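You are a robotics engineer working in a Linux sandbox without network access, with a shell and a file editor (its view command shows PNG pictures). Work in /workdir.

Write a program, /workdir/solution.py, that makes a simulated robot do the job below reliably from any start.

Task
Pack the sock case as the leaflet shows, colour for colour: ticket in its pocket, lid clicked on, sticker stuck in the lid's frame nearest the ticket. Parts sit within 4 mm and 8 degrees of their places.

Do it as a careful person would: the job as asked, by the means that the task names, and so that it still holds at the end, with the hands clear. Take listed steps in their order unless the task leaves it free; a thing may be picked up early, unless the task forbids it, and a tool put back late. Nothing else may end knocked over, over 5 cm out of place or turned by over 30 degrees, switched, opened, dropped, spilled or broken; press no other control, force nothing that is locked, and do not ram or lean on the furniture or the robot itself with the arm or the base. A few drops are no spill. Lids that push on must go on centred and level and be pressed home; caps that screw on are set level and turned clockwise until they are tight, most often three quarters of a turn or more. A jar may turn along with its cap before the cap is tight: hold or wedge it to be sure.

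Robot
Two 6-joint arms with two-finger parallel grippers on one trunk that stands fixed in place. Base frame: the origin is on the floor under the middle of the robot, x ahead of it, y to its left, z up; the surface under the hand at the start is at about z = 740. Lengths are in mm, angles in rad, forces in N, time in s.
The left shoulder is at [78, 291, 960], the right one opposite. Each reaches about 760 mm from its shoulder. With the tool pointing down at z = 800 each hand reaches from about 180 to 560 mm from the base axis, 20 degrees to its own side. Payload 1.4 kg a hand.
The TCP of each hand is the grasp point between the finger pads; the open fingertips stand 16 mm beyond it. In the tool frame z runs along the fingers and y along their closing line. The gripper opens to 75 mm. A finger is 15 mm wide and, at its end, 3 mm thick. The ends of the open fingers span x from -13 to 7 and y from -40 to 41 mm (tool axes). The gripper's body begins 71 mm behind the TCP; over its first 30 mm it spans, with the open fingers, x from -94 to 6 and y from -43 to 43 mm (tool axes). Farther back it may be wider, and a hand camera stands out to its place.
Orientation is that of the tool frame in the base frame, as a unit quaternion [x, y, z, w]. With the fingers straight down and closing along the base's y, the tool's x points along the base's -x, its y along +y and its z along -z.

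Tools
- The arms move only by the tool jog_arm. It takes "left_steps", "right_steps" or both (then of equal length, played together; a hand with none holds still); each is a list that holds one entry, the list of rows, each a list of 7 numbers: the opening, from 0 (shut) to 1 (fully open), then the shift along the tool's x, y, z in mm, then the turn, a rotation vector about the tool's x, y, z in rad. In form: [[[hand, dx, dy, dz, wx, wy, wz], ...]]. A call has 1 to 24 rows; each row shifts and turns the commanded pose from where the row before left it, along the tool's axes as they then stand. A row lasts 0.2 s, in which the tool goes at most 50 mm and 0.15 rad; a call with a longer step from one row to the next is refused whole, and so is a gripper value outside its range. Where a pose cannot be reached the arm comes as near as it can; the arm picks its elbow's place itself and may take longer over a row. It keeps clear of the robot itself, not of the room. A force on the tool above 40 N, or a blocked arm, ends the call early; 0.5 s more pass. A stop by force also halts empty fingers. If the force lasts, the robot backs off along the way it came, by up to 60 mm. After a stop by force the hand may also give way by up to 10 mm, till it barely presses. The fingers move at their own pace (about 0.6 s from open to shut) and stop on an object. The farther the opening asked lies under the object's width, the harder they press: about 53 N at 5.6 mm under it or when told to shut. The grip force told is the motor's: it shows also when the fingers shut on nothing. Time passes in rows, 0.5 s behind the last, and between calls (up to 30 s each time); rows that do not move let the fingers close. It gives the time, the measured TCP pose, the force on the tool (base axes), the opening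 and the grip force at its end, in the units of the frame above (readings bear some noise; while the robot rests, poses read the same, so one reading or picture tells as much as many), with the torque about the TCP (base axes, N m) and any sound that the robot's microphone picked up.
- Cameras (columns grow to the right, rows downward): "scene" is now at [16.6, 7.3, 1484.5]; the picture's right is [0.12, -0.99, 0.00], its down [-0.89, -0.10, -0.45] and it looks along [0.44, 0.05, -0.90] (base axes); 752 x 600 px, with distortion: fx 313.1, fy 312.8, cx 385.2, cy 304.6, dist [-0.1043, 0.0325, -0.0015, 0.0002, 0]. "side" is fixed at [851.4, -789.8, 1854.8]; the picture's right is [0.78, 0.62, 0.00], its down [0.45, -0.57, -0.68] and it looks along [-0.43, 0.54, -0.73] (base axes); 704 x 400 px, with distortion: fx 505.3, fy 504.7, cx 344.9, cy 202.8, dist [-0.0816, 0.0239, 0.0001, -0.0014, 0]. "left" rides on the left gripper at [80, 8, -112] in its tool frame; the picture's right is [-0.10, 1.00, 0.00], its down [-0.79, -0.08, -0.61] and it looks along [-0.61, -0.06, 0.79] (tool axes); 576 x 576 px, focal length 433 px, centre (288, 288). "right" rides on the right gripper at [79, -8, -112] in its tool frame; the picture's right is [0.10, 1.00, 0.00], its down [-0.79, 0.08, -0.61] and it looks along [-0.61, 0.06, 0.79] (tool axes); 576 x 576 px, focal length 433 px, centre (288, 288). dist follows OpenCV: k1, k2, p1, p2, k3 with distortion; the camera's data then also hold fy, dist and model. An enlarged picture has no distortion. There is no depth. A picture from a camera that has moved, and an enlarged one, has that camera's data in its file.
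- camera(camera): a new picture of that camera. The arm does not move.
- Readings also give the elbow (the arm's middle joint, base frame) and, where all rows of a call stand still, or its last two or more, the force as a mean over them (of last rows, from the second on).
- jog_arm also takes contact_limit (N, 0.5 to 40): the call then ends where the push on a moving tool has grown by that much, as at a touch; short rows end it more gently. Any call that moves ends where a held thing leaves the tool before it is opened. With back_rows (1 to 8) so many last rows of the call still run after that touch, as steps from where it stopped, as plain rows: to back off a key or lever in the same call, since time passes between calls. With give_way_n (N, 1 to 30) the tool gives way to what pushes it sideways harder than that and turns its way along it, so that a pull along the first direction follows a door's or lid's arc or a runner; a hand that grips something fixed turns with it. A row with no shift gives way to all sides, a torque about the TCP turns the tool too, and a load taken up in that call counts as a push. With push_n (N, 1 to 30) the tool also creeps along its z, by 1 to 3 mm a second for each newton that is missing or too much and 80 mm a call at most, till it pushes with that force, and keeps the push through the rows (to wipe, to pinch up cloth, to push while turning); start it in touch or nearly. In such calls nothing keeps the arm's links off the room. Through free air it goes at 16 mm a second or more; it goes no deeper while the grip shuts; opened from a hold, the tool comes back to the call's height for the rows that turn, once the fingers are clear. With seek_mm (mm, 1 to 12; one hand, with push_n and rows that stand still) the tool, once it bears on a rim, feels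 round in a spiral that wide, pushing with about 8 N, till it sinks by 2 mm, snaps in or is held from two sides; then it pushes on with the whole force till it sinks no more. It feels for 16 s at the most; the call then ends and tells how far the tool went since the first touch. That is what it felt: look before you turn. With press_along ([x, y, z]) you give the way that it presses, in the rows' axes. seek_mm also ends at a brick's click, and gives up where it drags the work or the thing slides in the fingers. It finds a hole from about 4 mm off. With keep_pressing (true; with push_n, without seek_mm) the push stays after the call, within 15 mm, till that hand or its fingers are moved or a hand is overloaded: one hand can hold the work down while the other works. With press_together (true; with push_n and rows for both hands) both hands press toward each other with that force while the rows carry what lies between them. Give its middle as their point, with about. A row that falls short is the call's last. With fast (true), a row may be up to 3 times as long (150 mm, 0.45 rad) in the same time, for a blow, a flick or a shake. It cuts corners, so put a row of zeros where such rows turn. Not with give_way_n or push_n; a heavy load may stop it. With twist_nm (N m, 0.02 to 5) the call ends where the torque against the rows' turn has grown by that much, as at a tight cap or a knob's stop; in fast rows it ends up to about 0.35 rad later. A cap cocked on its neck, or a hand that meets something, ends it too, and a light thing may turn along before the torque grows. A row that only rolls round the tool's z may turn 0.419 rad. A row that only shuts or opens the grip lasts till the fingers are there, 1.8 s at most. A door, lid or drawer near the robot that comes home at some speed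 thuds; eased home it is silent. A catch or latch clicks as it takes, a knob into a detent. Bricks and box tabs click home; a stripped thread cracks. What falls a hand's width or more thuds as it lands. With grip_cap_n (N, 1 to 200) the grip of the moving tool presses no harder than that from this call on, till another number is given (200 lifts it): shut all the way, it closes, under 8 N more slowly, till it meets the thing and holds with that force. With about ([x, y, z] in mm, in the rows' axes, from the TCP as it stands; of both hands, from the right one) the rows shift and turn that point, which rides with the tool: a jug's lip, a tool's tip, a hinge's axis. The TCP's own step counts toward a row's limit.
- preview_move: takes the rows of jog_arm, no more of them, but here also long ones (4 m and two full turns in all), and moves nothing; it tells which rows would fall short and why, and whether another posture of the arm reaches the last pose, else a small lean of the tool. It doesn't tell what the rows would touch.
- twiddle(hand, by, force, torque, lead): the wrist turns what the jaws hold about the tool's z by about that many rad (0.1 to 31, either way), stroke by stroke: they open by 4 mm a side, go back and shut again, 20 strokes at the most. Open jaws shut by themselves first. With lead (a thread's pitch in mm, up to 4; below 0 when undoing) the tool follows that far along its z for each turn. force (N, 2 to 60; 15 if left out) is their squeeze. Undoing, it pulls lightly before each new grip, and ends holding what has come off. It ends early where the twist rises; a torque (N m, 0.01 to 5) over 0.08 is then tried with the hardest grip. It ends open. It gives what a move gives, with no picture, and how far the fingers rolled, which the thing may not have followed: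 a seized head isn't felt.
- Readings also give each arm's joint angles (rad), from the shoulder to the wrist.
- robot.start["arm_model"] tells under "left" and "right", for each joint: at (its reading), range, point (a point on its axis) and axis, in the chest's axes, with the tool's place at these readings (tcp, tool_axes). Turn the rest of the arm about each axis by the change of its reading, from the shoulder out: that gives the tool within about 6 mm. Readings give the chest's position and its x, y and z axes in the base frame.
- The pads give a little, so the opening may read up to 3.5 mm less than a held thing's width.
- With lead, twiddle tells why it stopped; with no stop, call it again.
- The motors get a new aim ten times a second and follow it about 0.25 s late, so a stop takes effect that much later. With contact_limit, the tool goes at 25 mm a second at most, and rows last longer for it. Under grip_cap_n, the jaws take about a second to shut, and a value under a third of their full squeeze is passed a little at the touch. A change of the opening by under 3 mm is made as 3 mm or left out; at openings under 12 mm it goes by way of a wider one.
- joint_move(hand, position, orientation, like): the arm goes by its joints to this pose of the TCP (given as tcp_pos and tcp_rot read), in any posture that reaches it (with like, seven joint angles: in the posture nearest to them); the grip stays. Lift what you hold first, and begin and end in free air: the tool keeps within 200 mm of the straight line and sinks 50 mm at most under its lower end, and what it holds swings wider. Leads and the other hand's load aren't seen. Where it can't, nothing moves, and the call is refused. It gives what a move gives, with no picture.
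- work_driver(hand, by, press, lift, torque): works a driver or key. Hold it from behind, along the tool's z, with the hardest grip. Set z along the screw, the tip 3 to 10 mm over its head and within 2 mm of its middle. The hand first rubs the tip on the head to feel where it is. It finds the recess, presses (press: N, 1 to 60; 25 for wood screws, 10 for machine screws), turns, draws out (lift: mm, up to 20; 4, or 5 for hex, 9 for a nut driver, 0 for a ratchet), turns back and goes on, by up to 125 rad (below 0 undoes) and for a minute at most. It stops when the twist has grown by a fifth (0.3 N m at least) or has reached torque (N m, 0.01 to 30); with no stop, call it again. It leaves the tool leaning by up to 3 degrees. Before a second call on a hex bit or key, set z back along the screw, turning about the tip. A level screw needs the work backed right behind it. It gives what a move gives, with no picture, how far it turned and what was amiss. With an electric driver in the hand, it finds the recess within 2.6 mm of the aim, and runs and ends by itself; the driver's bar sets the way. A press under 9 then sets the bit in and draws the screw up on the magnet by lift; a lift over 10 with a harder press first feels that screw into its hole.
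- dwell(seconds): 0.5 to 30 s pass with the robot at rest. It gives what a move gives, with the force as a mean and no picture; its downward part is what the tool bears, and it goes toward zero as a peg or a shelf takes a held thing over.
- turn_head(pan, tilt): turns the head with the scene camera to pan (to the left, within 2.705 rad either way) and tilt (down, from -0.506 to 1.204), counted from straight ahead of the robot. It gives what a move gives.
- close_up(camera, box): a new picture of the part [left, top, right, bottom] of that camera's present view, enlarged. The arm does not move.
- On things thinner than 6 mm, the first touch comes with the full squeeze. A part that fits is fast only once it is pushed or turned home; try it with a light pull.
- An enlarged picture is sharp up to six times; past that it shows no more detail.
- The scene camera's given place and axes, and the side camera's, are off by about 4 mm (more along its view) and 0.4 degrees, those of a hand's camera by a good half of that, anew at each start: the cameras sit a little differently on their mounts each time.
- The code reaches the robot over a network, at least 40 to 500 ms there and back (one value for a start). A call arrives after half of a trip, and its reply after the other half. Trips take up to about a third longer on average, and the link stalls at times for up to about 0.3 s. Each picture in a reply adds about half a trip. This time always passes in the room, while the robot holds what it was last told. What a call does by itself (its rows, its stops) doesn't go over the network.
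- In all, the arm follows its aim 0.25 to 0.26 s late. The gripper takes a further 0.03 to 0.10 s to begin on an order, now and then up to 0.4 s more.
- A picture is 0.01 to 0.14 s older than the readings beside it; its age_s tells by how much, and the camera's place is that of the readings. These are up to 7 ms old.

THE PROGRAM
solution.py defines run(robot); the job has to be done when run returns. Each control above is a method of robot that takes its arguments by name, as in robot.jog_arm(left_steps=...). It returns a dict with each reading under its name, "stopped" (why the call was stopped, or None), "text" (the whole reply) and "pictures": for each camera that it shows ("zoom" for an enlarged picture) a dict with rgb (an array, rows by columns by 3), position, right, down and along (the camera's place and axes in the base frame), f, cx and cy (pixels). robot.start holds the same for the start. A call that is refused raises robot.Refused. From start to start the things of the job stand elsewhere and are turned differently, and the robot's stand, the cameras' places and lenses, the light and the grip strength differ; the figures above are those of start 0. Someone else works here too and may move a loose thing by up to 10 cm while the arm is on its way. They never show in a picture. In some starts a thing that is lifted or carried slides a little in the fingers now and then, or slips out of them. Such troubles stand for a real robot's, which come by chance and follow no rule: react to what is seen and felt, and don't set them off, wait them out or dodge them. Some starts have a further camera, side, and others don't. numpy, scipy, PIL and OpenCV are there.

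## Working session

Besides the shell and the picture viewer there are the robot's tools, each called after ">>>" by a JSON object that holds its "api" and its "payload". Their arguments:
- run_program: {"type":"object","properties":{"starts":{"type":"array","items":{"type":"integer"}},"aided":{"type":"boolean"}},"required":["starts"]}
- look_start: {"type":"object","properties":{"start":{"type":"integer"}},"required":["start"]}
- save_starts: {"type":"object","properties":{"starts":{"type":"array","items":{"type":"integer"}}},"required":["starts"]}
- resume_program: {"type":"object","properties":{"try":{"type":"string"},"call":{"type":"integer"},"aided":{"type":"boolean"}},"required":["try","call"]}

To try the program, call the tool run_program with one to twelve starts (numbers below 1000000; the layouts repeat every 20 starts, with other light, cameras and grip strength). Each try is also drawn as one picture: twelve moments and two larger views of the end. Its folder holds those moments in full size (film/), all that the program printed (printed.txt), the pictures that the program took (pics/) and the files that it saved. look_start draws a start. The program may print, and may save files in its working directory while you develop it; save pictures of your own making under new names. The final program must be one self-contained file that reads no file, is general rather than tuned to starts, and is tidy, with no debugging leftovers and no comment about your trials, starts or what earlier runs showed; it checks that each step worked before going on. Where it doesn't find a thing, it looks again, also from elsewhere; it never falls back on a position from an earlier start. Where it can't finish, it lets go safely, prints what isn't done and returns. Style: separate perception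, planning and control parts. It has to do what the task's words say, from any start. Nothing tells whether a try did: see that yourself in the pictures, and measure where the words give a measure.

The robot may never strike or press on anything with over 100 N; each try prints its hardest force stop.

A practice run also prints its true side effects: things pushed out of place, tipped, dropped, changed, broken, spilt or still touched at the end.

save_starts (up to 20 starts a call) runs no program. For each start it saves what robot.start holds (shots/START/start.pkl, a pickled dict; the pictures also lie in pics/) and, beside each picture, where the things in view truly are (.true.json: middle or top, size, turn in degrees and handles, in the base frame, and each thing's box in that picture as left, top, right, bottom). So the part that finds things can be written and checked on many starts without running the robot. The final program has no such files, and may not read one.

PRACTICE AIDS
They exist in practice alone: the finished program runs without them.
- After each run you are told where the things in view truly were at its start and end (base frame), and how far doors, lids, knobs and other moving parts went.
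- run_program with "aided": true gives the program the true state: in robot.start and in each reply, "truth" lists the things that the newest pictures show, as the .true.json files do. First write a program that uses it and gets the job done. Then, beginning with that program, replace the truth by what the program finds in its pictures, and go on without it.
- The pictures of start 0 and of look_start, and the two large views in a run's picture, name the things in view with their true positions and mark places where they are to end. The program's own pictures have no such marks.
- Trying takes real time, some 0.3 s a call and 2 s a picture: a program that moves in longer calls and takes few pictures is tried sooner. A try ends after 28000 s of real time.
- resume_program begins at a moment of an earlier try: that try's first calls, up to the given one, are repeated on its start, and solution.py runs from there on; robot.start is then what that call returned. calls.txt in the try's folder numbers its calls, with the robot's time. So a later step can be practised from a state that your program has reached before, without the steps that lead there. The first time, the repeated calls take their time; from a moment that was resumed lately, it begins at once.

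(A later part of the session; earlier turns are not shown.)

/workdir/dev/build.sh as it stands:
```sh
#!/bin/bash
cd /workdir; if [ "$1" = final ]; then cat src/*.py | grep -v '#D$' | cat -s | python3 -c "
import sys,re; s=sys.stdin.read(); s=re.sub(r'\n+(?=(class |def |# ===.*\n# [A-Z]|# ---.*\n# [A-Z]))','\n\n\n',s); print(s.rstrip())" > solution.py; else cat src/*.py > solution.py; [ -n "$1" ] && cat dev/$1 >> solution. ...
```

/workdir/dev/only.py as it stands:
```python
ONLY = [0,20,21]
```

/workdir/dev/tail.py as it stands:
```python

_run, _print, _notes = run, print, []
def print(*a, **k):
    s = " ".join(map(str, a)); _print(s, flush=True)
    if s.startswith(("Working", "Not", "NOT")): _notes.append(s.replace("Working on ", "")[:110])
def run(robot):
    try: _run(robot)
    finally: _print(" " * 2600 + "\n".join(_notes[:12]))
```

```bash
cd /workdir; cat src/m_rolls.py src/n_lid.py src/e_rolls.py
```

```text
class RollStep:
    """A roll of one colour goes into the middle of its cell."""

    def __init__(self, bench, colour, cell):
        self.bench, self.colour, self.cell = bench, colour, cell
        self.name = f"a {colour} roll in its cell"
        self.released = self.off = None
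        self.tolerance = 2.3

    def take(self):
        bench = self.bench
        if self.off is not None:
            return self.centre()
        bench.find_case()
        bench.find_rolls()
        rolls = [roll for roll in bench.loose if roll.colour == self.colour]
        if not rolls:
            raise Trouble(f"no {self.colour} roll is found")
        target = apply(bench.case, self.cell[:3, 3])
        move, roll = max(((plan_roll(bench.arms, roll.T[:3, 3], [target], bench.obstacles(roll)), roll)
                          for roll in rolls), key=lambda choice: choice[0].score)
        what = f"{self.colour} roll"
        arm, grasp = feasible(move, what).arm, inverse(roll.T) @ move.pick
        arm.grip(ROLL_GAPS[0])
        arm.travel(raised(move.pick, 50), TRAVEL_HEIGHT)
        view = arm.look()
        seen = bench.sight(arm, view, roll_shape(view, roll.T), roll.T, spread(2, 2, 1, yaw=4), what, 0.3).T
        aim = pose(p=(seen - roll.T)[:3, 3]) @ move.pick
        hand = close_on(arm, aim, aim, ROLL_WIDTHS, what, ROLL_GRIP, (2, 1.5, 2, 1.2, 1.2, 5))
        held = inverse(hand) @ pose(roll.T[:3, :3], seen[:3, 3])
        held[1, 3] = 0
        bench.loose.remove(roll)
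        return Load(arm, held, inverse(bench.case) @ move.place @ inverse(grasp), ROLL_WIDTHS)

    def put(self, load):
        bench, arm = self.bench, load.arm
        arm.travel(load.hand(raised(bench.case @ load.place, 76)), TRAVEL_HEIGHT)
        view = arm.look()
        load.check(view, roll_shape(view, load.pose), f"{self.colour} roll", (2.5, 0.5, 2.5, 0.5, 1, 2), 0.25)
        case = bench.sight_case(arm, view, [roll_outline(load.pose)])
        seat = load.hand(case @ load.place)
        self.seen = case; print("   yaw", round(heading(arm.pose) / DEG)); arm.jog([[arm.opening, 0, 0, 0, 0, 0, 0]], grip_cap_n=ROLL_GRIP); tr("hover", load, case)  #D
        arm.move(raised(seat, 49), step=8)
        arm.settle(raised(seat, 49), (1.2, 1.2, 2, 1.5, 1.5, 8), load.held[:3, 3])
        arm.move(raised(seat, 10), step=8, free=False)
        tr("down", load, case)  #D
        if (arm.pose - seat)[2, 3] > 25:
            raise Trouble(f"the {self.colour} roll doesn't go into its cell")
        self.set_down(load, seat)

    def set_down(self, load, seat):
        arm = load.arm
        arm.settle(raised(seat, 3.5), (0.8, 0.8, 1.5, 1.5, 1.5, 8), load.held[:3, 3], tries=6)
        tr("settled", load, self.seen)  #D
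        self.released = load, inverse(self.bench.case) @ pose(p=Z * (seat - arm.pose)[2, 3]) @ arm.pose
        arm.grip(ROLL_GAPS[1])
        tr("open", load, self.seen)  #D
        arm.move(raised(arm.pose, 35), step=10, free=False)

    def centre(self):
        """Takes the roll again as it was let go, and shifts it by what it lies off."""
        (load, hand), case = self.released, self.bench.case
        arm, off, self.off = load.arm, self.off, None
        arm.travel(raised(case @ hand, 35), TRAVEL_HEIGHT)
        close_on(arm, case @ hand, case @ hand, ROLL_WIDTHS, f"{self.colour} roll", ROLL_GRIP, (1, 1, 2, 1.2, 1.2, 3))
        seat = pose(p=-case[:3, :3] @ off) @ arm.pose
        load.held = inverse(arm.pose) @ pose(p=case[:3, :3] @ off) @ self.seen @ load.place  #D
        arm.move(raised(seat, 5), step=2, free=False)
        self.set_down(load, seat)

    def done(self):
        bench = self.bench
        if self.released is None:
            return False
        bench.find_case()
        view, top = bench.shown, bench.case @ self.cell @ shift(z=GROOVE_TOP)
        tops = find_spirals(view, top, (8, 8))
        print("  cell", [(round(a, 2), xyt(inverse(top) @ T)[:2], roll_colour(view, T, bench.white)) for a, T in tops])  #D
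        if not tops:
            return False
        off = (inverse(top) @ tops[0][1])[:3, 3]
        bench.packed = [cell for cell in bench.packed if cell is not self.cell]
        if np.linalg.norm(off) > self.tolerance:
            self.off = off
            return False
        self.tolerance = 2.9
        bench.packed.append(self.cell)
        return True


class Recheck:
    """Rolls that later ones have nudged are centred again."""

    name = "all rolls in the middle of their cells"

    def __init__(self, bench, steps):
        self.bench, self.steps, self.amiss = bench, steps, []

    def take(self):
        for step in self.amiss:
            perform(self.bench, step)

    def done(self):
        self.amiss = [step for step in self.steps if not step.done()]
        return not self.amiss


class LidStep:
    """The lid goes over the nearest corner of the case first, then down level, and is pressed home."""

    name = "the lid clicked on"

    def __init__(self, bench):
        self.bench, self.clicked = bench, False

    def take(self):
        bench = self.bench
        bench.find_case()
        bench.find_lid()
        move = feasible(plan_lid(bench.arms, bench.lid, either_way(bench.case @ shift(z=LID_SEAT)),
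                                 LID_LIFTS, bench.obstacles()), "lid")
        arm, grasp = move.arm, inverse(bench.lid) @ move.pick
        arm.grip(HANDLE_GAP)
        arm.travel(raised(move.pick, 55), TRAVEL_HEIGHT)
        lid = bench.sight_lid(arm)
        hand = close_on(arm, lid @ grasp, lid, HANDLE_WIDTHS, "lid's handle", within=(1, 2, 1.2, 0.8, 0.8, 0.8))
        return Load(arm, pinched(hand, lid, grasp), inverse(bench.case) @ move.place @ inverse(grasp),
                    HANDLE_WIDTHS)

    def put(self, load):
        bench, arm = self.bench, load.arm
        signs = np.sign(apply(inverse(bench.case), arm.kinematics.base)) * (1, 1, 0)
        corner = pose(p=signs * (*CASE_OUTER, 0) + Z * LID_SEAT)

        def aim(case, out, height, rise):
            """The lid's leading corner that far out and over the rim, its neighbours higher by rise."""
            tilt = rise / 2 * np.array([-signs[1] / CASE_OUTER[1], signs[0] / CASE_OUTER[0], 0])
            return load.hand(case @ pose(p=out * signs + Z * (CASE_RIM - LID_SEAT + height)) @ corner
                             @ turn(tilt) @ inverse(corner) @ load.place)

        over = aim(bench.case, 0, 32, 0)
        arm.carry(over, over[2, 3] + 8)
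        view = arm.look()
        load.check(view, LID, "lid", (2, 0.5, 1.5, 0.6, 1.5, 0.6))
        case = bench.sight_case(arm, view, least=0.2)
        centre = load.held[:3, 3]
        clicks = arm.clicks
        arm.move(aim(case, 3, 4, 10), step=5)
        arm.settle(aim(case, 3, 4, 10), (0.8, 0.8, 1.2, 0.4, 0.4, 0.25), centre, case)
        arm.move(aim(case, 3, -6, 10), step=3, free=False)
        arm.settle(aim(case, 3, -6, 10), (1.2, 1.2, 1.2, 0.5, 0.5, 0.3), centre, case, 3)
        bench.scene.look(bench.case, (135, 150), 100)  #D
        arm.move(aim(case, -2.5, -6, 10), aim(case, -2, -8, 0), aim(case, 0, -13, 0), step=2.5, free=False)
        print("   down", xyt(inverse(case @ load.place) @ load.pose), arm.force)  #D
        heights = apply(inverse(case @ load.place) @ load.pose, lattice((-90, 90), (-120, 120), (0,)))[:, 2]
        if heights.max() > 8:
            raise Trouble("the lid rests on the case's rim")
        try:
            arm.press(35 if arm.clicks == clicks else 12, centre)
            self.clicked = arm.clicks > clicks
            print("   snap", self.clicked, xyt(inverse(case @ load.place) @ load.pose), arm.force)  #D
        finally:
            arm.grip(HANDLE_GAP)
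        bench.lid = bench.case @ load.place
        arm.look()  #D
        arm.move(raised(arm.pose, 35), step=10, free=False)

    def done(self):
        bench = self.bench
        bench.find_case()
        bench.find_lid()
        print("  lid", xyt(inverse(bench.case) @ bench.lid))  #D
        return self.clicked and np.linalg.norm((bench.lid - bench.case)[:2, 3]) < 8


class StickerStep:
    """The sticker is peeled off its block by its free end, laid far end first, and pressed."""

    name = "the sticker stuck in its frame"
    PEEL_TILT, LAY_TILT, FREE = 60 * DEG, 30 * DEG, 55.0

    def __init__(self, bench):
        self.bench = bench
        self.laid = self.pressed = False

    def frame(self, lid):
        """The lid's frame that is nearest the ticket, in the case's sense."""
        back = np.sign(lid[:3, 0] @ self.bench.case[:3, 0])
        return lid @ turn(Z * np.pi * (back < 0)) @ shift(-FRAME_X, 0, LID_TOP)

    def take(self):
        bench, arm = self.bench, self.bench.left
        if self.laid:
            if not self.pressed:
                self.press()
            return None
        bench.find_lid()
        bench.find_block()
        source = locate(bench.shown, STICKER, bench.block @ STICKER_ON_BLOCK, spread(4, 4, yaw=3)).T
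        print("  sticker", xyt(inverse(bench.block) @ source))  #D

        def hand(y, z, gap):
            return scooping(source, self.PEEL_TILT, y, z, gap)

        arm.grip(STICKER_GAP)
        arm.travel(hand(48, 22, STICKER_GAP), TRAVEL_HEIGHT + 30)
        source = bench.sight(arm, arm.look(), STICKER, source, spread(2, 2, 1, yaw=1), "sticker", 0.5).T
        arm.move(hand(44, 8, STICKER_GAP), hand(31, -14, STICKER_GAP), step=5)
        arm.settle(hand(28, -14, STICKER_GAP), (1.2, 1.2, 1.5, 1.5, 1.5, 1.5))
        arm.move(hand(22, 0, 30), step=4, gap=30, free=False, grip_cap_n=20)
        arm.move(hand(15, 7, 0), step=4, gap=0, free=False)
        arm.grip(0, 20)
        print("   gap", arm.gap, xyt(inverse(hand(15, 7, 0)) @ arm.pose))  #D
        arm.move(hand(4, 25, 0), hand(-6, 44, 0), hand(0, 75, 0), step=4, free=False)
        return Load(arm, inverse(scooping(np.eye(4), 0, self.FREE - STICKER_HALF[1], 0, 0)), None, PAPER_WIDTHS)

    def aim(self, load, frame, height, free=None):
        """The hand with the sticker tipped up about its far end, or with only a free length off the lid."""
        far, lying = shift(y=-STICKER_HALF[1]), 0 if free is None else self.FREE - free
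        return load.hand(frame @ shift(0, lying, height) @ far @ turn(X * self.LAY_TILT)
                         @ shift(y=-lying) @ inverse(far))

    def error(self, load, frame, shape, T):
        """How the sticker, expected at T, lies off in the frame's plane, as the head's camera shows it.

        frame and T are poses by the hand's reckoning.
        """
        bench = self.bench
        shown = self.frame(bench.lid)
        view, true = bench.scene.look(shown @ shift(z=-10), (60, 80), 60), shown @ inverse(frame)
        cover_gripper(view, true @ load.arm.pose, 0)
        fit = locate(view, shape, true @ T, spread(3, 3, yaw=2.5, axes=shown), draws=2000)
        print("   sticker off", round(fit.share, 2), fit.count, xyt(inverse(shown) @ fit.T @ inverse(true @ T) @ shown), xyt(inverse(frame) @ T))  #D
        dump("stheld", view, (shape, fit.T))  #D
        if fit.share < 0.4 * bench.strictness:
            load.unseen += 1
            raise Trouble("the sticker isn't seen in the hand")
        return inverse(shown) @ fit.T @ inverse(true @ T) @ shown

    def put(self, load):
        bench, arm = self.bench, load.arm
        arm.travel(self.aim(load, self.frame(bench.lid), 25), TRAVEL_HEIGHT)
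        frame = target = self.frame(bench.sight_lid(arm, 0.4))
        tip = apply(load.held, (0, -STICKER_HALF[1], 0))
        arm.move(self.aim(load, frame, 6), step=4)
        target = frame @ inverse(self.error(load, frame, STICKER, load.pose)) @ shift(y=2)
        for attempt in range(4):
            arm.settle(self.aim(load, target, 6), (0.7, 0.7, 1.2, 1, 1, 0.7), tip, tries=6)
            arm.move(self.aim(load, target, -1), self.aim(load, target, 0, 20), step=2.5, free=False)
            print("   lying", xyt(inverse(target) @ arm.pose @ inverse(self.aim(load, target, 0, 20)) @ target))  #D
            off = self.error(load, frame, STICKER_END, frame)
            if attempt == 3 or np.linalg.norm(off[:2, 3]) < 1.8 and abs(heading(off)) < 3.5 * DEG:
                break
            arm.move(self.aim(load, target, 0), self.aim(load, target, 14), step=3, free=False)
            target = target @ inverse(off)
            arm.move(self.aim(load, target, 6), step=3, free=False)
        arm.grip(14)
        self.laid = True
        arm.move(frame @ shift(0, 25, 4) @ inverse(frame) @ arm.pose, step=3, free=False)
        arm.move(raised(arm.pose, 50), free=False)
        bench.stand_back(); self.done()  #D
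        self.press()

    def press(self):
        """Presses the sticker down with the shut fingertips, from its far end to its near one."""
        bench = self.bench
        bench.stand_back()
        frame = self.frame(bench.lid)
        spots = apply(frame, [(9 * (-1) ** k, y, 0) for k, y in enumerate(np.linspace(-30, 30, 9))])
        move = feasible(plan_press(bench.arms, spots[0], spots[-1], bench.obstacles()), "fingertips onto the sticker")
        arm = move.arm
        arm.grip(0)
        arm.travel(raised(move.pick, 40), TRAVEL_HEIGHT)
        seen = bench.sight_lid(arm, 0.3) @ inverse(bench.lid)
        for spot in spots:
            hand = seen @ pose(p=spot - spots[0]) @ move.pick
            arm.move(raised(hand, 9), step=8, free=False)
            arm.move(raised(hand, -13), step=4, free=False)
            print("   pressed", xyt(inverse(hand) @ arm.pose)[:3], arm.force)  #D
            arm.move(raised(hand, 12), step=8, free=False)
        arm.move(raised(arm.pose, 30), free=False)
        self.pressed = True
        arm.grip(CARD_GAP)

    def done(self):
        bench = self.bench
        bench.find_lid()
        frame = self.frame(bench.lid)
        fit = locate(bench.shown, STICKER, frame, spread(4, 4, yaw=4))
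        off = inverse(frame) @ fit.T
        print("  sticker", round(fit.share, 2), xyt(off))  #D
        dump("stuck", bench.shown, (STICKER, fit.T))  #D
        return (self.pressed and fit.share > 0.4 and np.linalg.norm(off[:2, 3]) < 4
                and abs(heading(off)) < 8 * DEG)
# ---------------------------------------------------------------------------------------------
# Rolls. A roll's frame lies in its middle; seen from its top, its groove winds out to the left.
# ---------------------------------------------------------------------------------------------

ROLL_RADIUS, ROLL_HALF = 23.5, 33.0
GROOVE_PITCH, GROOVE_START, GROOVE_TOP = 5.55, 6.4, 32.5
FLAP_ANGLE, BEVEL, BAND_HALF = 1.38, (1.3, 2.5), 6.5
HUES = {"blue": (-0.27, -0.08, 0.34), "red": (0.54, -0.29, -0.24), "teal": (-0.49, 0.23, 0.26),
        "yellow": (0.40, 0.22, -0.62), "grey": (0.0, 0.0, 0.0)}


class Roll:
    def __init__(self, colour, T):
        self.colour, self.T = colour, T

    @property
    def upright(self):
        return self.T[2, 2] > 0.9


def lying(middle, yaw):
    """The pose of a roll on its side, its top toward the yaw."""
    return level(*middle, yaw) @ turn(Y * np.pi / 2)


def roll_outline(T, radius=ROLL_RADIUS, half=ROLL_HALF):
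    angles = np.linspace(0, 2 * np.pi, 16, endpoint=False)
    return apply(T, [(radius * np.cos(a), radius * np.sin(a), z) for a in angles for z in (-half, half)])


def ring_edges(radius, z, angles, outward, upward):
    out = np.c_[np.cos(angles), np.sin(angles), 0 * angles]
    return np.c_[out * np.reshape(radius, (-1, 1)) + Z * z, np.cross(Z, out), outward * out + upward * Z]


def cloth_radius(angles):
    return ROLL_RADIUS + 0.3 - GROOVE_PITCH * ((FLAP_ANGLE - angles) % (2 * np.pi)) / (2 * np.pi)


def roll_edges(eye):
    """The far rim of a roll's top, and on its near side the band's edges and the lower rim."""
    toward, away = np.arctan2(eye[1], eye[0]), np.hypot(eye[0], eye[1])
    half = np.arccos(min(ROLL_RADIUS / away, 1))
    steep = np.arctan2(away, eye[2] - ROLL_HALF) < np.arctan2(*BEVEL)
    inset, drop = (0, BEVEL[1]) if steep else (BEVEL[0], 0)
    near = toward + np.linspace(-0.8, 0.8, 25) * half
    far = toward + np.pi + np.linspace(-1, 1, 31) * (np.pi - half)
    side = np.abs(np.sin(far - toward)) ** 4
    top = ring_edges(cloth_radius(far) - inset * (1 - side), 0, far, 1, 0)
    top[:, 2] = ROLL_HALF - drop * (1 - side) - BEVEL[1] * side
    return np.vstack([top, ring_edges(cloth_radius(near) - inset, drop - ROLL_HALF, near, 1, 0)]
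                     + [ring_edges(ROLL_RADIUS, up * BAND_HALF, near, 0, -up) for up in (1, -1)])


def cloth_likeness(view, T, heights=(16, 19, 22)):
    """A feature that is highest for the colour which the picture has on the side of a roll at T."""
    toward = apply(inverse(T), view.eye) * (1, 1, 0)
    side = lattice((-4, 0, 4), (-4, 0, 4), heights) + 20 * toward / np.linalg.norm(toward)
    cloth = np.median(np.log(view.sample(view.rgb, apply(T, side)) + 8.0), axis=0)

    def likeness(rgb):
        off = np.log(rgb + 8) - cloth.astype(np.float32)
        light = off.mean(-1)
        hue = cv2.GaussianBlur(off - light[..., None], (0, 0), 0.7)
        return -np.linalg.norm(hue, axis=-1) - 0.2 * np.abs(light)

    return likeness


def roll_shape(view, T):
    return Shape(roll_edges, cloth_likeness(view, T), 0.04)


def silhouette(view, points, count=60):
    """Pixels spaced evenly round the outline of the convex body that these points span."""
    hull = cv2.convexHull(view.project(points).astype(np.float32))[:, 0]
    ring = np.vstack([hull, hull[:1]])
    way = np.r_[0, np.cumsum(np.linalg.norm(np.diff(ring, axis=0), axis=1))]
    return np.stack([np.interp(np.arange(count) * way[-1] / count, way, side) for side in ring.T], 1)


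def fit_lying(view, cloth, middle, yaws, reach):
    """The lying roll near a point whose outline best parts a map of cloth from the rest: (fit, pose)."""
    steps = np.linspace(-reach, reach, 15)
    shifts = lattice(steps, steps, (0,))
    moved = (view.project(middle + shifts) - view.project(middle))[:, None]
    scores = np.zeros((len(yaws), len(shifts)))
    for k, yaw in enumerate(yaws):
        for weight, *size in ((0.4, 12, 24), (0.6, 19, 30), (-0.6, 26, 37), (-0.4, 32, 43)):
            uv = silhouette(view, roll_outline(lying(middle, yaw), *size)) + moved
            shown = view.shows(uv)
            scores[k] += weight * ((read_pixels(cloth, uv) * shown).sum(1) + 5 * (weight < 0)) / (shown.sum(1) + 5)
    best = np.exp((scores - scores.max()) / 0.01)
    best /= best.sum()
    yaw = np.angle(best.sum(1) @ np.exp(2j * (yaws - yaws.mean()))) / 2 + yaws.mean()
    return scores.max(), lying(middle + best.sum(0) @ shifts, yaw)


def refine_lying(view, T, reach=14.0):
    """Fits a lying roll near a pose by the colour that the picture has there: (fit, pose)."""
    for reach, swing in ((reach, 24), (5, 10)):
        likeness = view.feature(cloth_likeness(view, T, (-20, -16, 16, 20)))
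        fit, T = fit_lying(view, np.clip(1.6 + likeness / 0.13, 0, 1), T[:3, 3],
                           np.arctan2(T[1, 2], T[0, 2]) + np.linspace(-swing, swing, 13) * DEG, reach)
    return fit, T


def find_lying(view, T, half, colour, white, ground):
    """Lying rolls of a colour round a pose, as (fit, pose), the best first; ground(point) is a height."""
    shade = np.log((cv2.GaussianBlur(view.rgb, (0, 0), 1) + 8.0) / (white + 8)).astype(np.float32)
    light = shade.mean(-1)
    hue = np.array(HUES.get(colour, HUES["grey"]), np.float32)
    cloth = np.clip(1.5 - np.linalg.norm(shade - light[..., None] - hue, axis=-1)
                    / (0.09 + 0.3 * np.linalg.norm(hue)), 0, 1)
    if colour not in HUES:
        cloth *= (light > -0.8) == (colour == "white")
    grid, uv = plan_pixels(view, T, half, 4.0)
    filled = cv2.blur(read_pixels(cloth, uv) * view.shows(uv), (11, 11))
    amount = filled - cv2.blur(filled, (31, 31))
    found = []
    for i, j in np.argwhere((amount == ndimage.maximum_filter(amount, 15)) & (amount > 0.2)):
        middle = apply(T, grid[i, j])
        middle[2] = ground(middle) + ROLL_RADIUS
        fit, rough = fit_lying(view, cloth, middle, np.arange(0, 180, 12) * DEG, 28)
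        if fit > 0.3:
            found.append(refine_lying(view, rough, 8))
    return sorted(found, key=lambda roll: -roll[0])


def top_evidence(view, T):
    """Above zero if the groove in a lying roll's end shows that its top lies as in the pose."""
    facing = np.sign(apply(inverse(T), view.eye)[2])
    end = T @ turn(X * np.pi * (facing < 0)) @ shift(z=GROOVE_TOP)
    plain, mirrored = (max([strength for strength, _ in find_spirals(view, end, (7, 7), sense, 0.0)], default=0)
                       for sense in (1, -1))
    return facing * (plain - mirrored)


def plan_pixels(view, T, half, step):
    """A grid on the x-y plane of a pose: its points in that frame and their pixels."""
    xs, ys = (np.arange(-h, h + step / 2, step) for h in half)
    grid = np.stack([*np.meshgrid(xs, ys, indexing="ij"), np.zeros((len(xs), len(ys)))], -1)
    return grid, view.project(apply(T, grid))


def find_spirals(view, T, half, sense=1, least=0.3, step=0.7):
    """Spirals of one sense on the x-y plane of a pose, as (strength, pose), the clearest first."""
    grid, uv = plan_pixels(view, T, np.add(half, 20), step)
    image, shown = read_pixels(view.feature(brightness), uv), view.shows(uv)
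    detail = image - cv2.GaussianBlur(image, (0, 0), 2 / step)
    detail = shown * detail / np.sqrt(cv2.GaussianBlur(detail ** 2, (0, 0), 2 / step) + 0.01 ** 2)
    x, y = np.mgrid[-27:28, -27:28] * step
    r = np.hypot(x, y)
    ring = (r > 4) & (r < 18.5)
    wave = ring * np.exp(1j * (2 * np.pi * (r - GROOVE_START) / GROOVE_PITCH - sense * np.arctan2(y, x)))
    response = -fftconvolve(detail, wave[::-1, ::-1], "same") * np.sqrt(2) / ring.sum()
    strength = np.abs(response)
    peaks = np.argwhere((strength == ndimage.maximum_filter(strength, int(50 / step))) & (strength > least))
    found = []
    for i, j in peaks:
        cap = np.maximum(strength - 0.85 * strength[i, j], 0) * (np.linalg.norm(grid - grid[i, j], axis=-1) < 3)
        middle = np.tensordot(cap, grid, 2) / cap.sum()
        found.append((strength[i, j], T @ level(*middle, -sense * np.angle(response[i, j]))))
    return sorted(found, key=lambda spiral: -spiral[0])


def roll_colour(view, top, white):
    """The colour's name of the roll whose end lies at this pose."""
    grid, uv = plan_pixels(view, top, (46, 46), 1.0)
    radius, pixels = np.linalg.norm(grid, axis=-1), read_pixels(view.rgb, uv) + 8.0
    shade = np.log(np.percentile(pixels[radius < 17], 65, axis=0) / (white + 8))
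    name = min(HUES, key=lambda name: np.linalg.norm(shade - shade.mean() - HUES[name]))
    if name != "grey":
        return name
    around = np.log(np.median(pixels[(radius > 34) & (radius < 46)]) / (white.mean() + 8))
    return "white" if shade.mean() - around / 2 > -0.45 else "black"


def case_white(view, case):
    """The colour that the case's rim has in the picture."""
    half = np.add(CASE_INNER, CASE_OUTER) / 2
    rim = np.vstack([side_edge(axis, sign, half, CASE_RIM, 1)[:, :3]
                     for axis, sign in itertools.product((0, 1), (1, -1))])
    uv = view.project(apply(case, rim))
    return np.percentile(read_pixels(view.rgb, uv)[view.shows(uv)], 70, axis=0)
```

```bash
cd /workdir; dev/build.sh only.py; cat src/l_cards.py
```

```text
class CardStep:
    """A card goes from the rack into a narrow place, its near corner first."""

    WIDTHS = DIVIDER_WIDTHS

    def __init__(self, bench, card, places, mouth, play):
        self.bench, self.card, self.places, self.mouth, self.play = bench, card, places, mouth, play
        self.name = f"the {card.name} in its place"
        self.released = False
        self.amiss = None

    def take(self):
        bench, card = self.bench, self.card
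        if self.released and self.done():
            return None
        bench.find_case()
        if self.amiss is None:
            bench.find_rack()
        source = bench.rack @ card.in_rack if self.amiss is None else bench.case @ self.amiss
        move = feasible(plan_card(bench.arms, card, source, [bench.case @ T for T in self.places],
                                  bench.obstacles()), card.name)
        arm, grasp = move.arm, inverse(source) @ move.pick
        arm.grip(CARD_GAP)
        arm.travel(raised(move.pick, 50), TRAVEL_HEIGHT)
        source = self.sight(arm, arm.look())
        tc("source", source)  #D
        hand = close_on(arm, source @ grasp, source, self.WIDTHS, card.name)
        bench.racked = [other for other in bench.racked if other is not card]
        self.released = False
        load = Load(arm, pinched(hand, source, grasp), inverse(bench.case) @ move.place @ inverse(grasp),
                    self.WIDTHS)
        arm.move(raised(arm.pose, 35), step=8, free=False)
        tc("lifted", load.pose, arm)  #D
        return load

    def sight(self, arm, view):
        """The card's pose, in the rack or where it stands amiss, as a hand's camera shows it."""
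        bench, card = self.bench, self.card
        if self.amiss is None:
            shape, T = card.racked, bench.sight_rack(arm, view) @ card.in_rack
        else:
            shape, T = card.top, bench.sight_case(arm, view, least=0.45) @ self.amiss
        fit = locate(view, shape, T, spread(1, 1, 0.5, 0.3, 0.5, 0.4, T), draws=1500, first=8)
        print("   racked", round(fit.share, 2), fit.count, xyt(inverse(T) @ fit.T))  #D
        dump("racked", view, (shape, fit.T))  #D
        if fit.share < 0.4 * bench.strictness:
            raise Trouble(f"the {card.name} isn't seen where it should stand")
        return fit.T

    def corner(self, load):
        """The card's near lower corner."""
        return shift(y=np.sign(inverse(load.held)[1, 3]) * self.card.length / 2)

    def aim(self, load, case, gap, height, tilt=0.0, side=0.0, swing=0.0):
        """The hand's pose with the card's near lower corner that far from its end of the place.

        The far end is higher by tilt and to the side by swing.
        """
        corner, length = self.corner(load), self.card.length
        end = np.sign(corner[1, 3])
        return load.hand(case @ load.place @ shift(side, end * (self.play - gap), height) @ corner
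                         @ turn(end * np.array([-tilt, 0, swing]) / length) @ inverse(corner))

    def where(self, load, case):
        """The gap and the height of the card's near lower corner."""
        corner = self.corner(load)
        _, along, height = (inverse(case @ load.place @ corner) @ load.pose @ corner)[:3, 3]
        print("   at", np.round([_, self.play - along * np.sign(corner[1, 3]), height], 1), xyt(inverse(case @ load.place) @ load.pose)[3:], load.arm.force)  #D
        return self.play - along * np.sign(corner[1, 3]), height

    def sight_case(self, load, view, doubt=1.0):
        return self.bench.sight_case(load.arm, view, [apply(load.pose, self.card.corners())], doubt=doubt)

    def steady(self, load, case, T, within, tries=8):
        return load.arm.settle(T, within, (load.held @ self.corner(load))[:3, 3], case @ load.place, tries)

    def seat(self, load, case, gap):
        """Pushes the card home and lets go, unless it is held up."""
        arm = load.arm
        arm.move(self.aim(load, case, gap, -7), step=5, free=False)
        if self.where(load, case)[1] > 10:
            return False
        tc("seated", load.pose, arm)  #D
        arm.relax()
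        arm.grip(CARD_GAP)
        self.released = True
        arm.move(raised(arm.pose, 30), step=10, free=False)
        return True

    def done(self):
        """Looks whether the card is down; if it stands amiss, notes how."""
        bench, card = self.bench, self.card
        if not self.released:
            return False
        bench.find_case()
        seat, half = bench.case @ self.places[0], card.length / 2
        guesses = [seat] + [seat @ shift(y=y) @ turn(-X * np.sign(y) * np.arcsin(self.mouth / card.length))
                            @ shift(y=-y) for y in (-half, half) if self.mouth < half]
        fits = [locate(bench.shown, card.top, T, spread(1, 1, 3, 1.5, 0.5, 0.5, T), draws=1500, first=8)
                for T in guesses]
        fit = max(fits, key=lambda fit: fit.score + 12 * (fit is fits[0]))
        off = np.linalg.norm(apply(inverse(seat) @ fit.T, card.corners()) - card.corners(), axis=1).max()
        print("  seated", round(fit.share, 2), xyt(inverse(seat) @ fit.T), round(off, 1), [round(f.score) for f in fits])  #D
        dump("seated", bench.shown, (card.top, fit.T))  #D
        if fit.share < 0.35 * bench.strictness:
            raise Trouble(f"the {card.name} isn't seen in the case")
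        self.amiss = inverse(bench.case) @ fit.T if off > 12 else None
        return self.amiss is None


class DividerStep(CardStep):
    """The near corner goes under the rim and up to the wall; then the far end clears its wall."""

    TILT = 22.0

    def __init__(self, bench, card, place, gate):
        self.between_guides = abs(place[0, 0]) > 0.5
        span = CASE_INNER[1] if self.between_guides else CASE_INNER[0]
        super().__init__(bench, card, either_way(place), CASE_RIM - CASE_FLOOR, span - card.length / 2)
        self.gate = gate

    def put(self, load):
        bench, arm, mouth = self.bench, load.arm, self.mouth
        arm.travel(self.aim(load, bench.case, 4, mouth + 16, self.TILT), TRAVEL_HEIGHT + 15)
        view = arm.look()
        load.check(view, self.card.held, self.card.name, (2, 0.5, 1.2, 0.5, 0.9, 0.12), 0.3)
        case = self.sight_case(load, view)
        tc("hover", load.pose, arm, case)  #D

        def aim(*where, **options):
            return self.aim(load, case, *where, **options)

        arm.move(aim(4, mouth + 5, self.TILT), step=5)
        self.steady(load, case, aim(4, mouth + 5, self.TILT), (0.8, 1, 1.5, 0.7, 0.7, 0.3))
        arm.move(aim(4, mouth - 8, self.TILT), step=4, free=False)
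        self.steady(load, case, aim(4, mouth - 8, self.TILT), (1, 2, 8, 1.5, 1.5, 0.4), 3)
        self.where(load, case)  #D
        arm.move(aim(-3, mouth - 8, self.TILT), aim(-2.5, mouth - 9), step=3, free=False)
        gap, height = self.where(load, case)
        if height > mouth - 2:
            raise Trouble(f"the {self.card.name} is held up at the rim")
        case = self.sight_case(load, arm.look(), 2.0)
        gap = min(self.where(load, case)[0], 1.5) + 0.4 * (not self.between_guides)
        for sweep in (1.5, 3.0, 4.5):
            arm.move(aim(gap, self.gate), step=4, free=False)
            self.steady(load, case, aim(gap, self.gate), (0.7, 3, 5, 1, 1, 0.25), 5)
            sides = sweep * np.array([0, 1, -1, 1, -1, 0])
            arm.move(*[aim(gap - 0.7, self.gate - 4 - 2 * k, side=0 if self.between_guides else side,
                           swing=1.5 * side if self.between_guides else 0)
                       for k, side in enumerate(sides)], step=2, free=False)
            if self.where(load, case)[1] < self.gate - 6 and self.seat(load, case, gap):
                return
        raise Trouble(f"the {self.card.name} doesn't go down")


class TicketStep(CardStep):
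    """The ticket is measured in the hand over the bare mat, where it shows best."""

    TILT, WIDTHS = 12.0, PAPER_WIDTHS

    def __init__(self, bench):
        super().__init__(bench, TICKET, [POCKET], POCKET_TOP - POCKET[2, 3], SLOT_HALF - TICKET.length / 2)

    def put(self, load):
        bench, arm, mouth = self.bench, load.arm, self.mouth
        over = self.aim(load, bench.case, 7, mouth + 18, self.TILT)
        beside = bench.case @ shift(-32, 70 * np.sign(arm.kinematics.base[1]), 25) @ inverse(bench.case)
        arm.travel(beside @ over, TRAVEL_HEIGHT + 15)
        load.check(arm.look(), TICKET.held, "ticket", (1.5, 0.4, 1.2, 0.6, 1, 0.5), 0.35)
        tc("beside", load.pose, arm)  #D
        arm.move(raised(over, 25), over, step=10)
        case = self.sight_case(load, arm.look())
        tc("hover", load.pose, arm, case)  #D

        def aim(*where, **options):
            return self.aim(load, case, *where, **options)

        for sweep in (1.0, 2.2, 3.5):
            arm.move(aim(7, mouth + 5, self.TILT), step=4, free=False)
            self.steady(load, case, aim(7, mouth + 5, self.TILT), (0.5, 1.5, 1.5, 1, 1, 0.6))
            arm.move(*[aim(7, mouth + 1 - 1.7 * k, self.TILT, side=sweep * side)
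                       for k, side in enumerate((0, 1, -1, 1, -1, 0))], step=2, free=False)
            self.where(load, case)  #D
            arm.move(aim(-2.5, mouth - 8, self.TILT), aim(-2, mouth - 9), aim(-1, mouth - 15), step=3, free=False)
            gap, height = self.where(load, case)
            if height < mouth - 7 and self.seat(load, case, gap + 0.5):
                bench.ticket_in = True
                return
        raise Trouble("the ticket doesn't go into its pocket")
```

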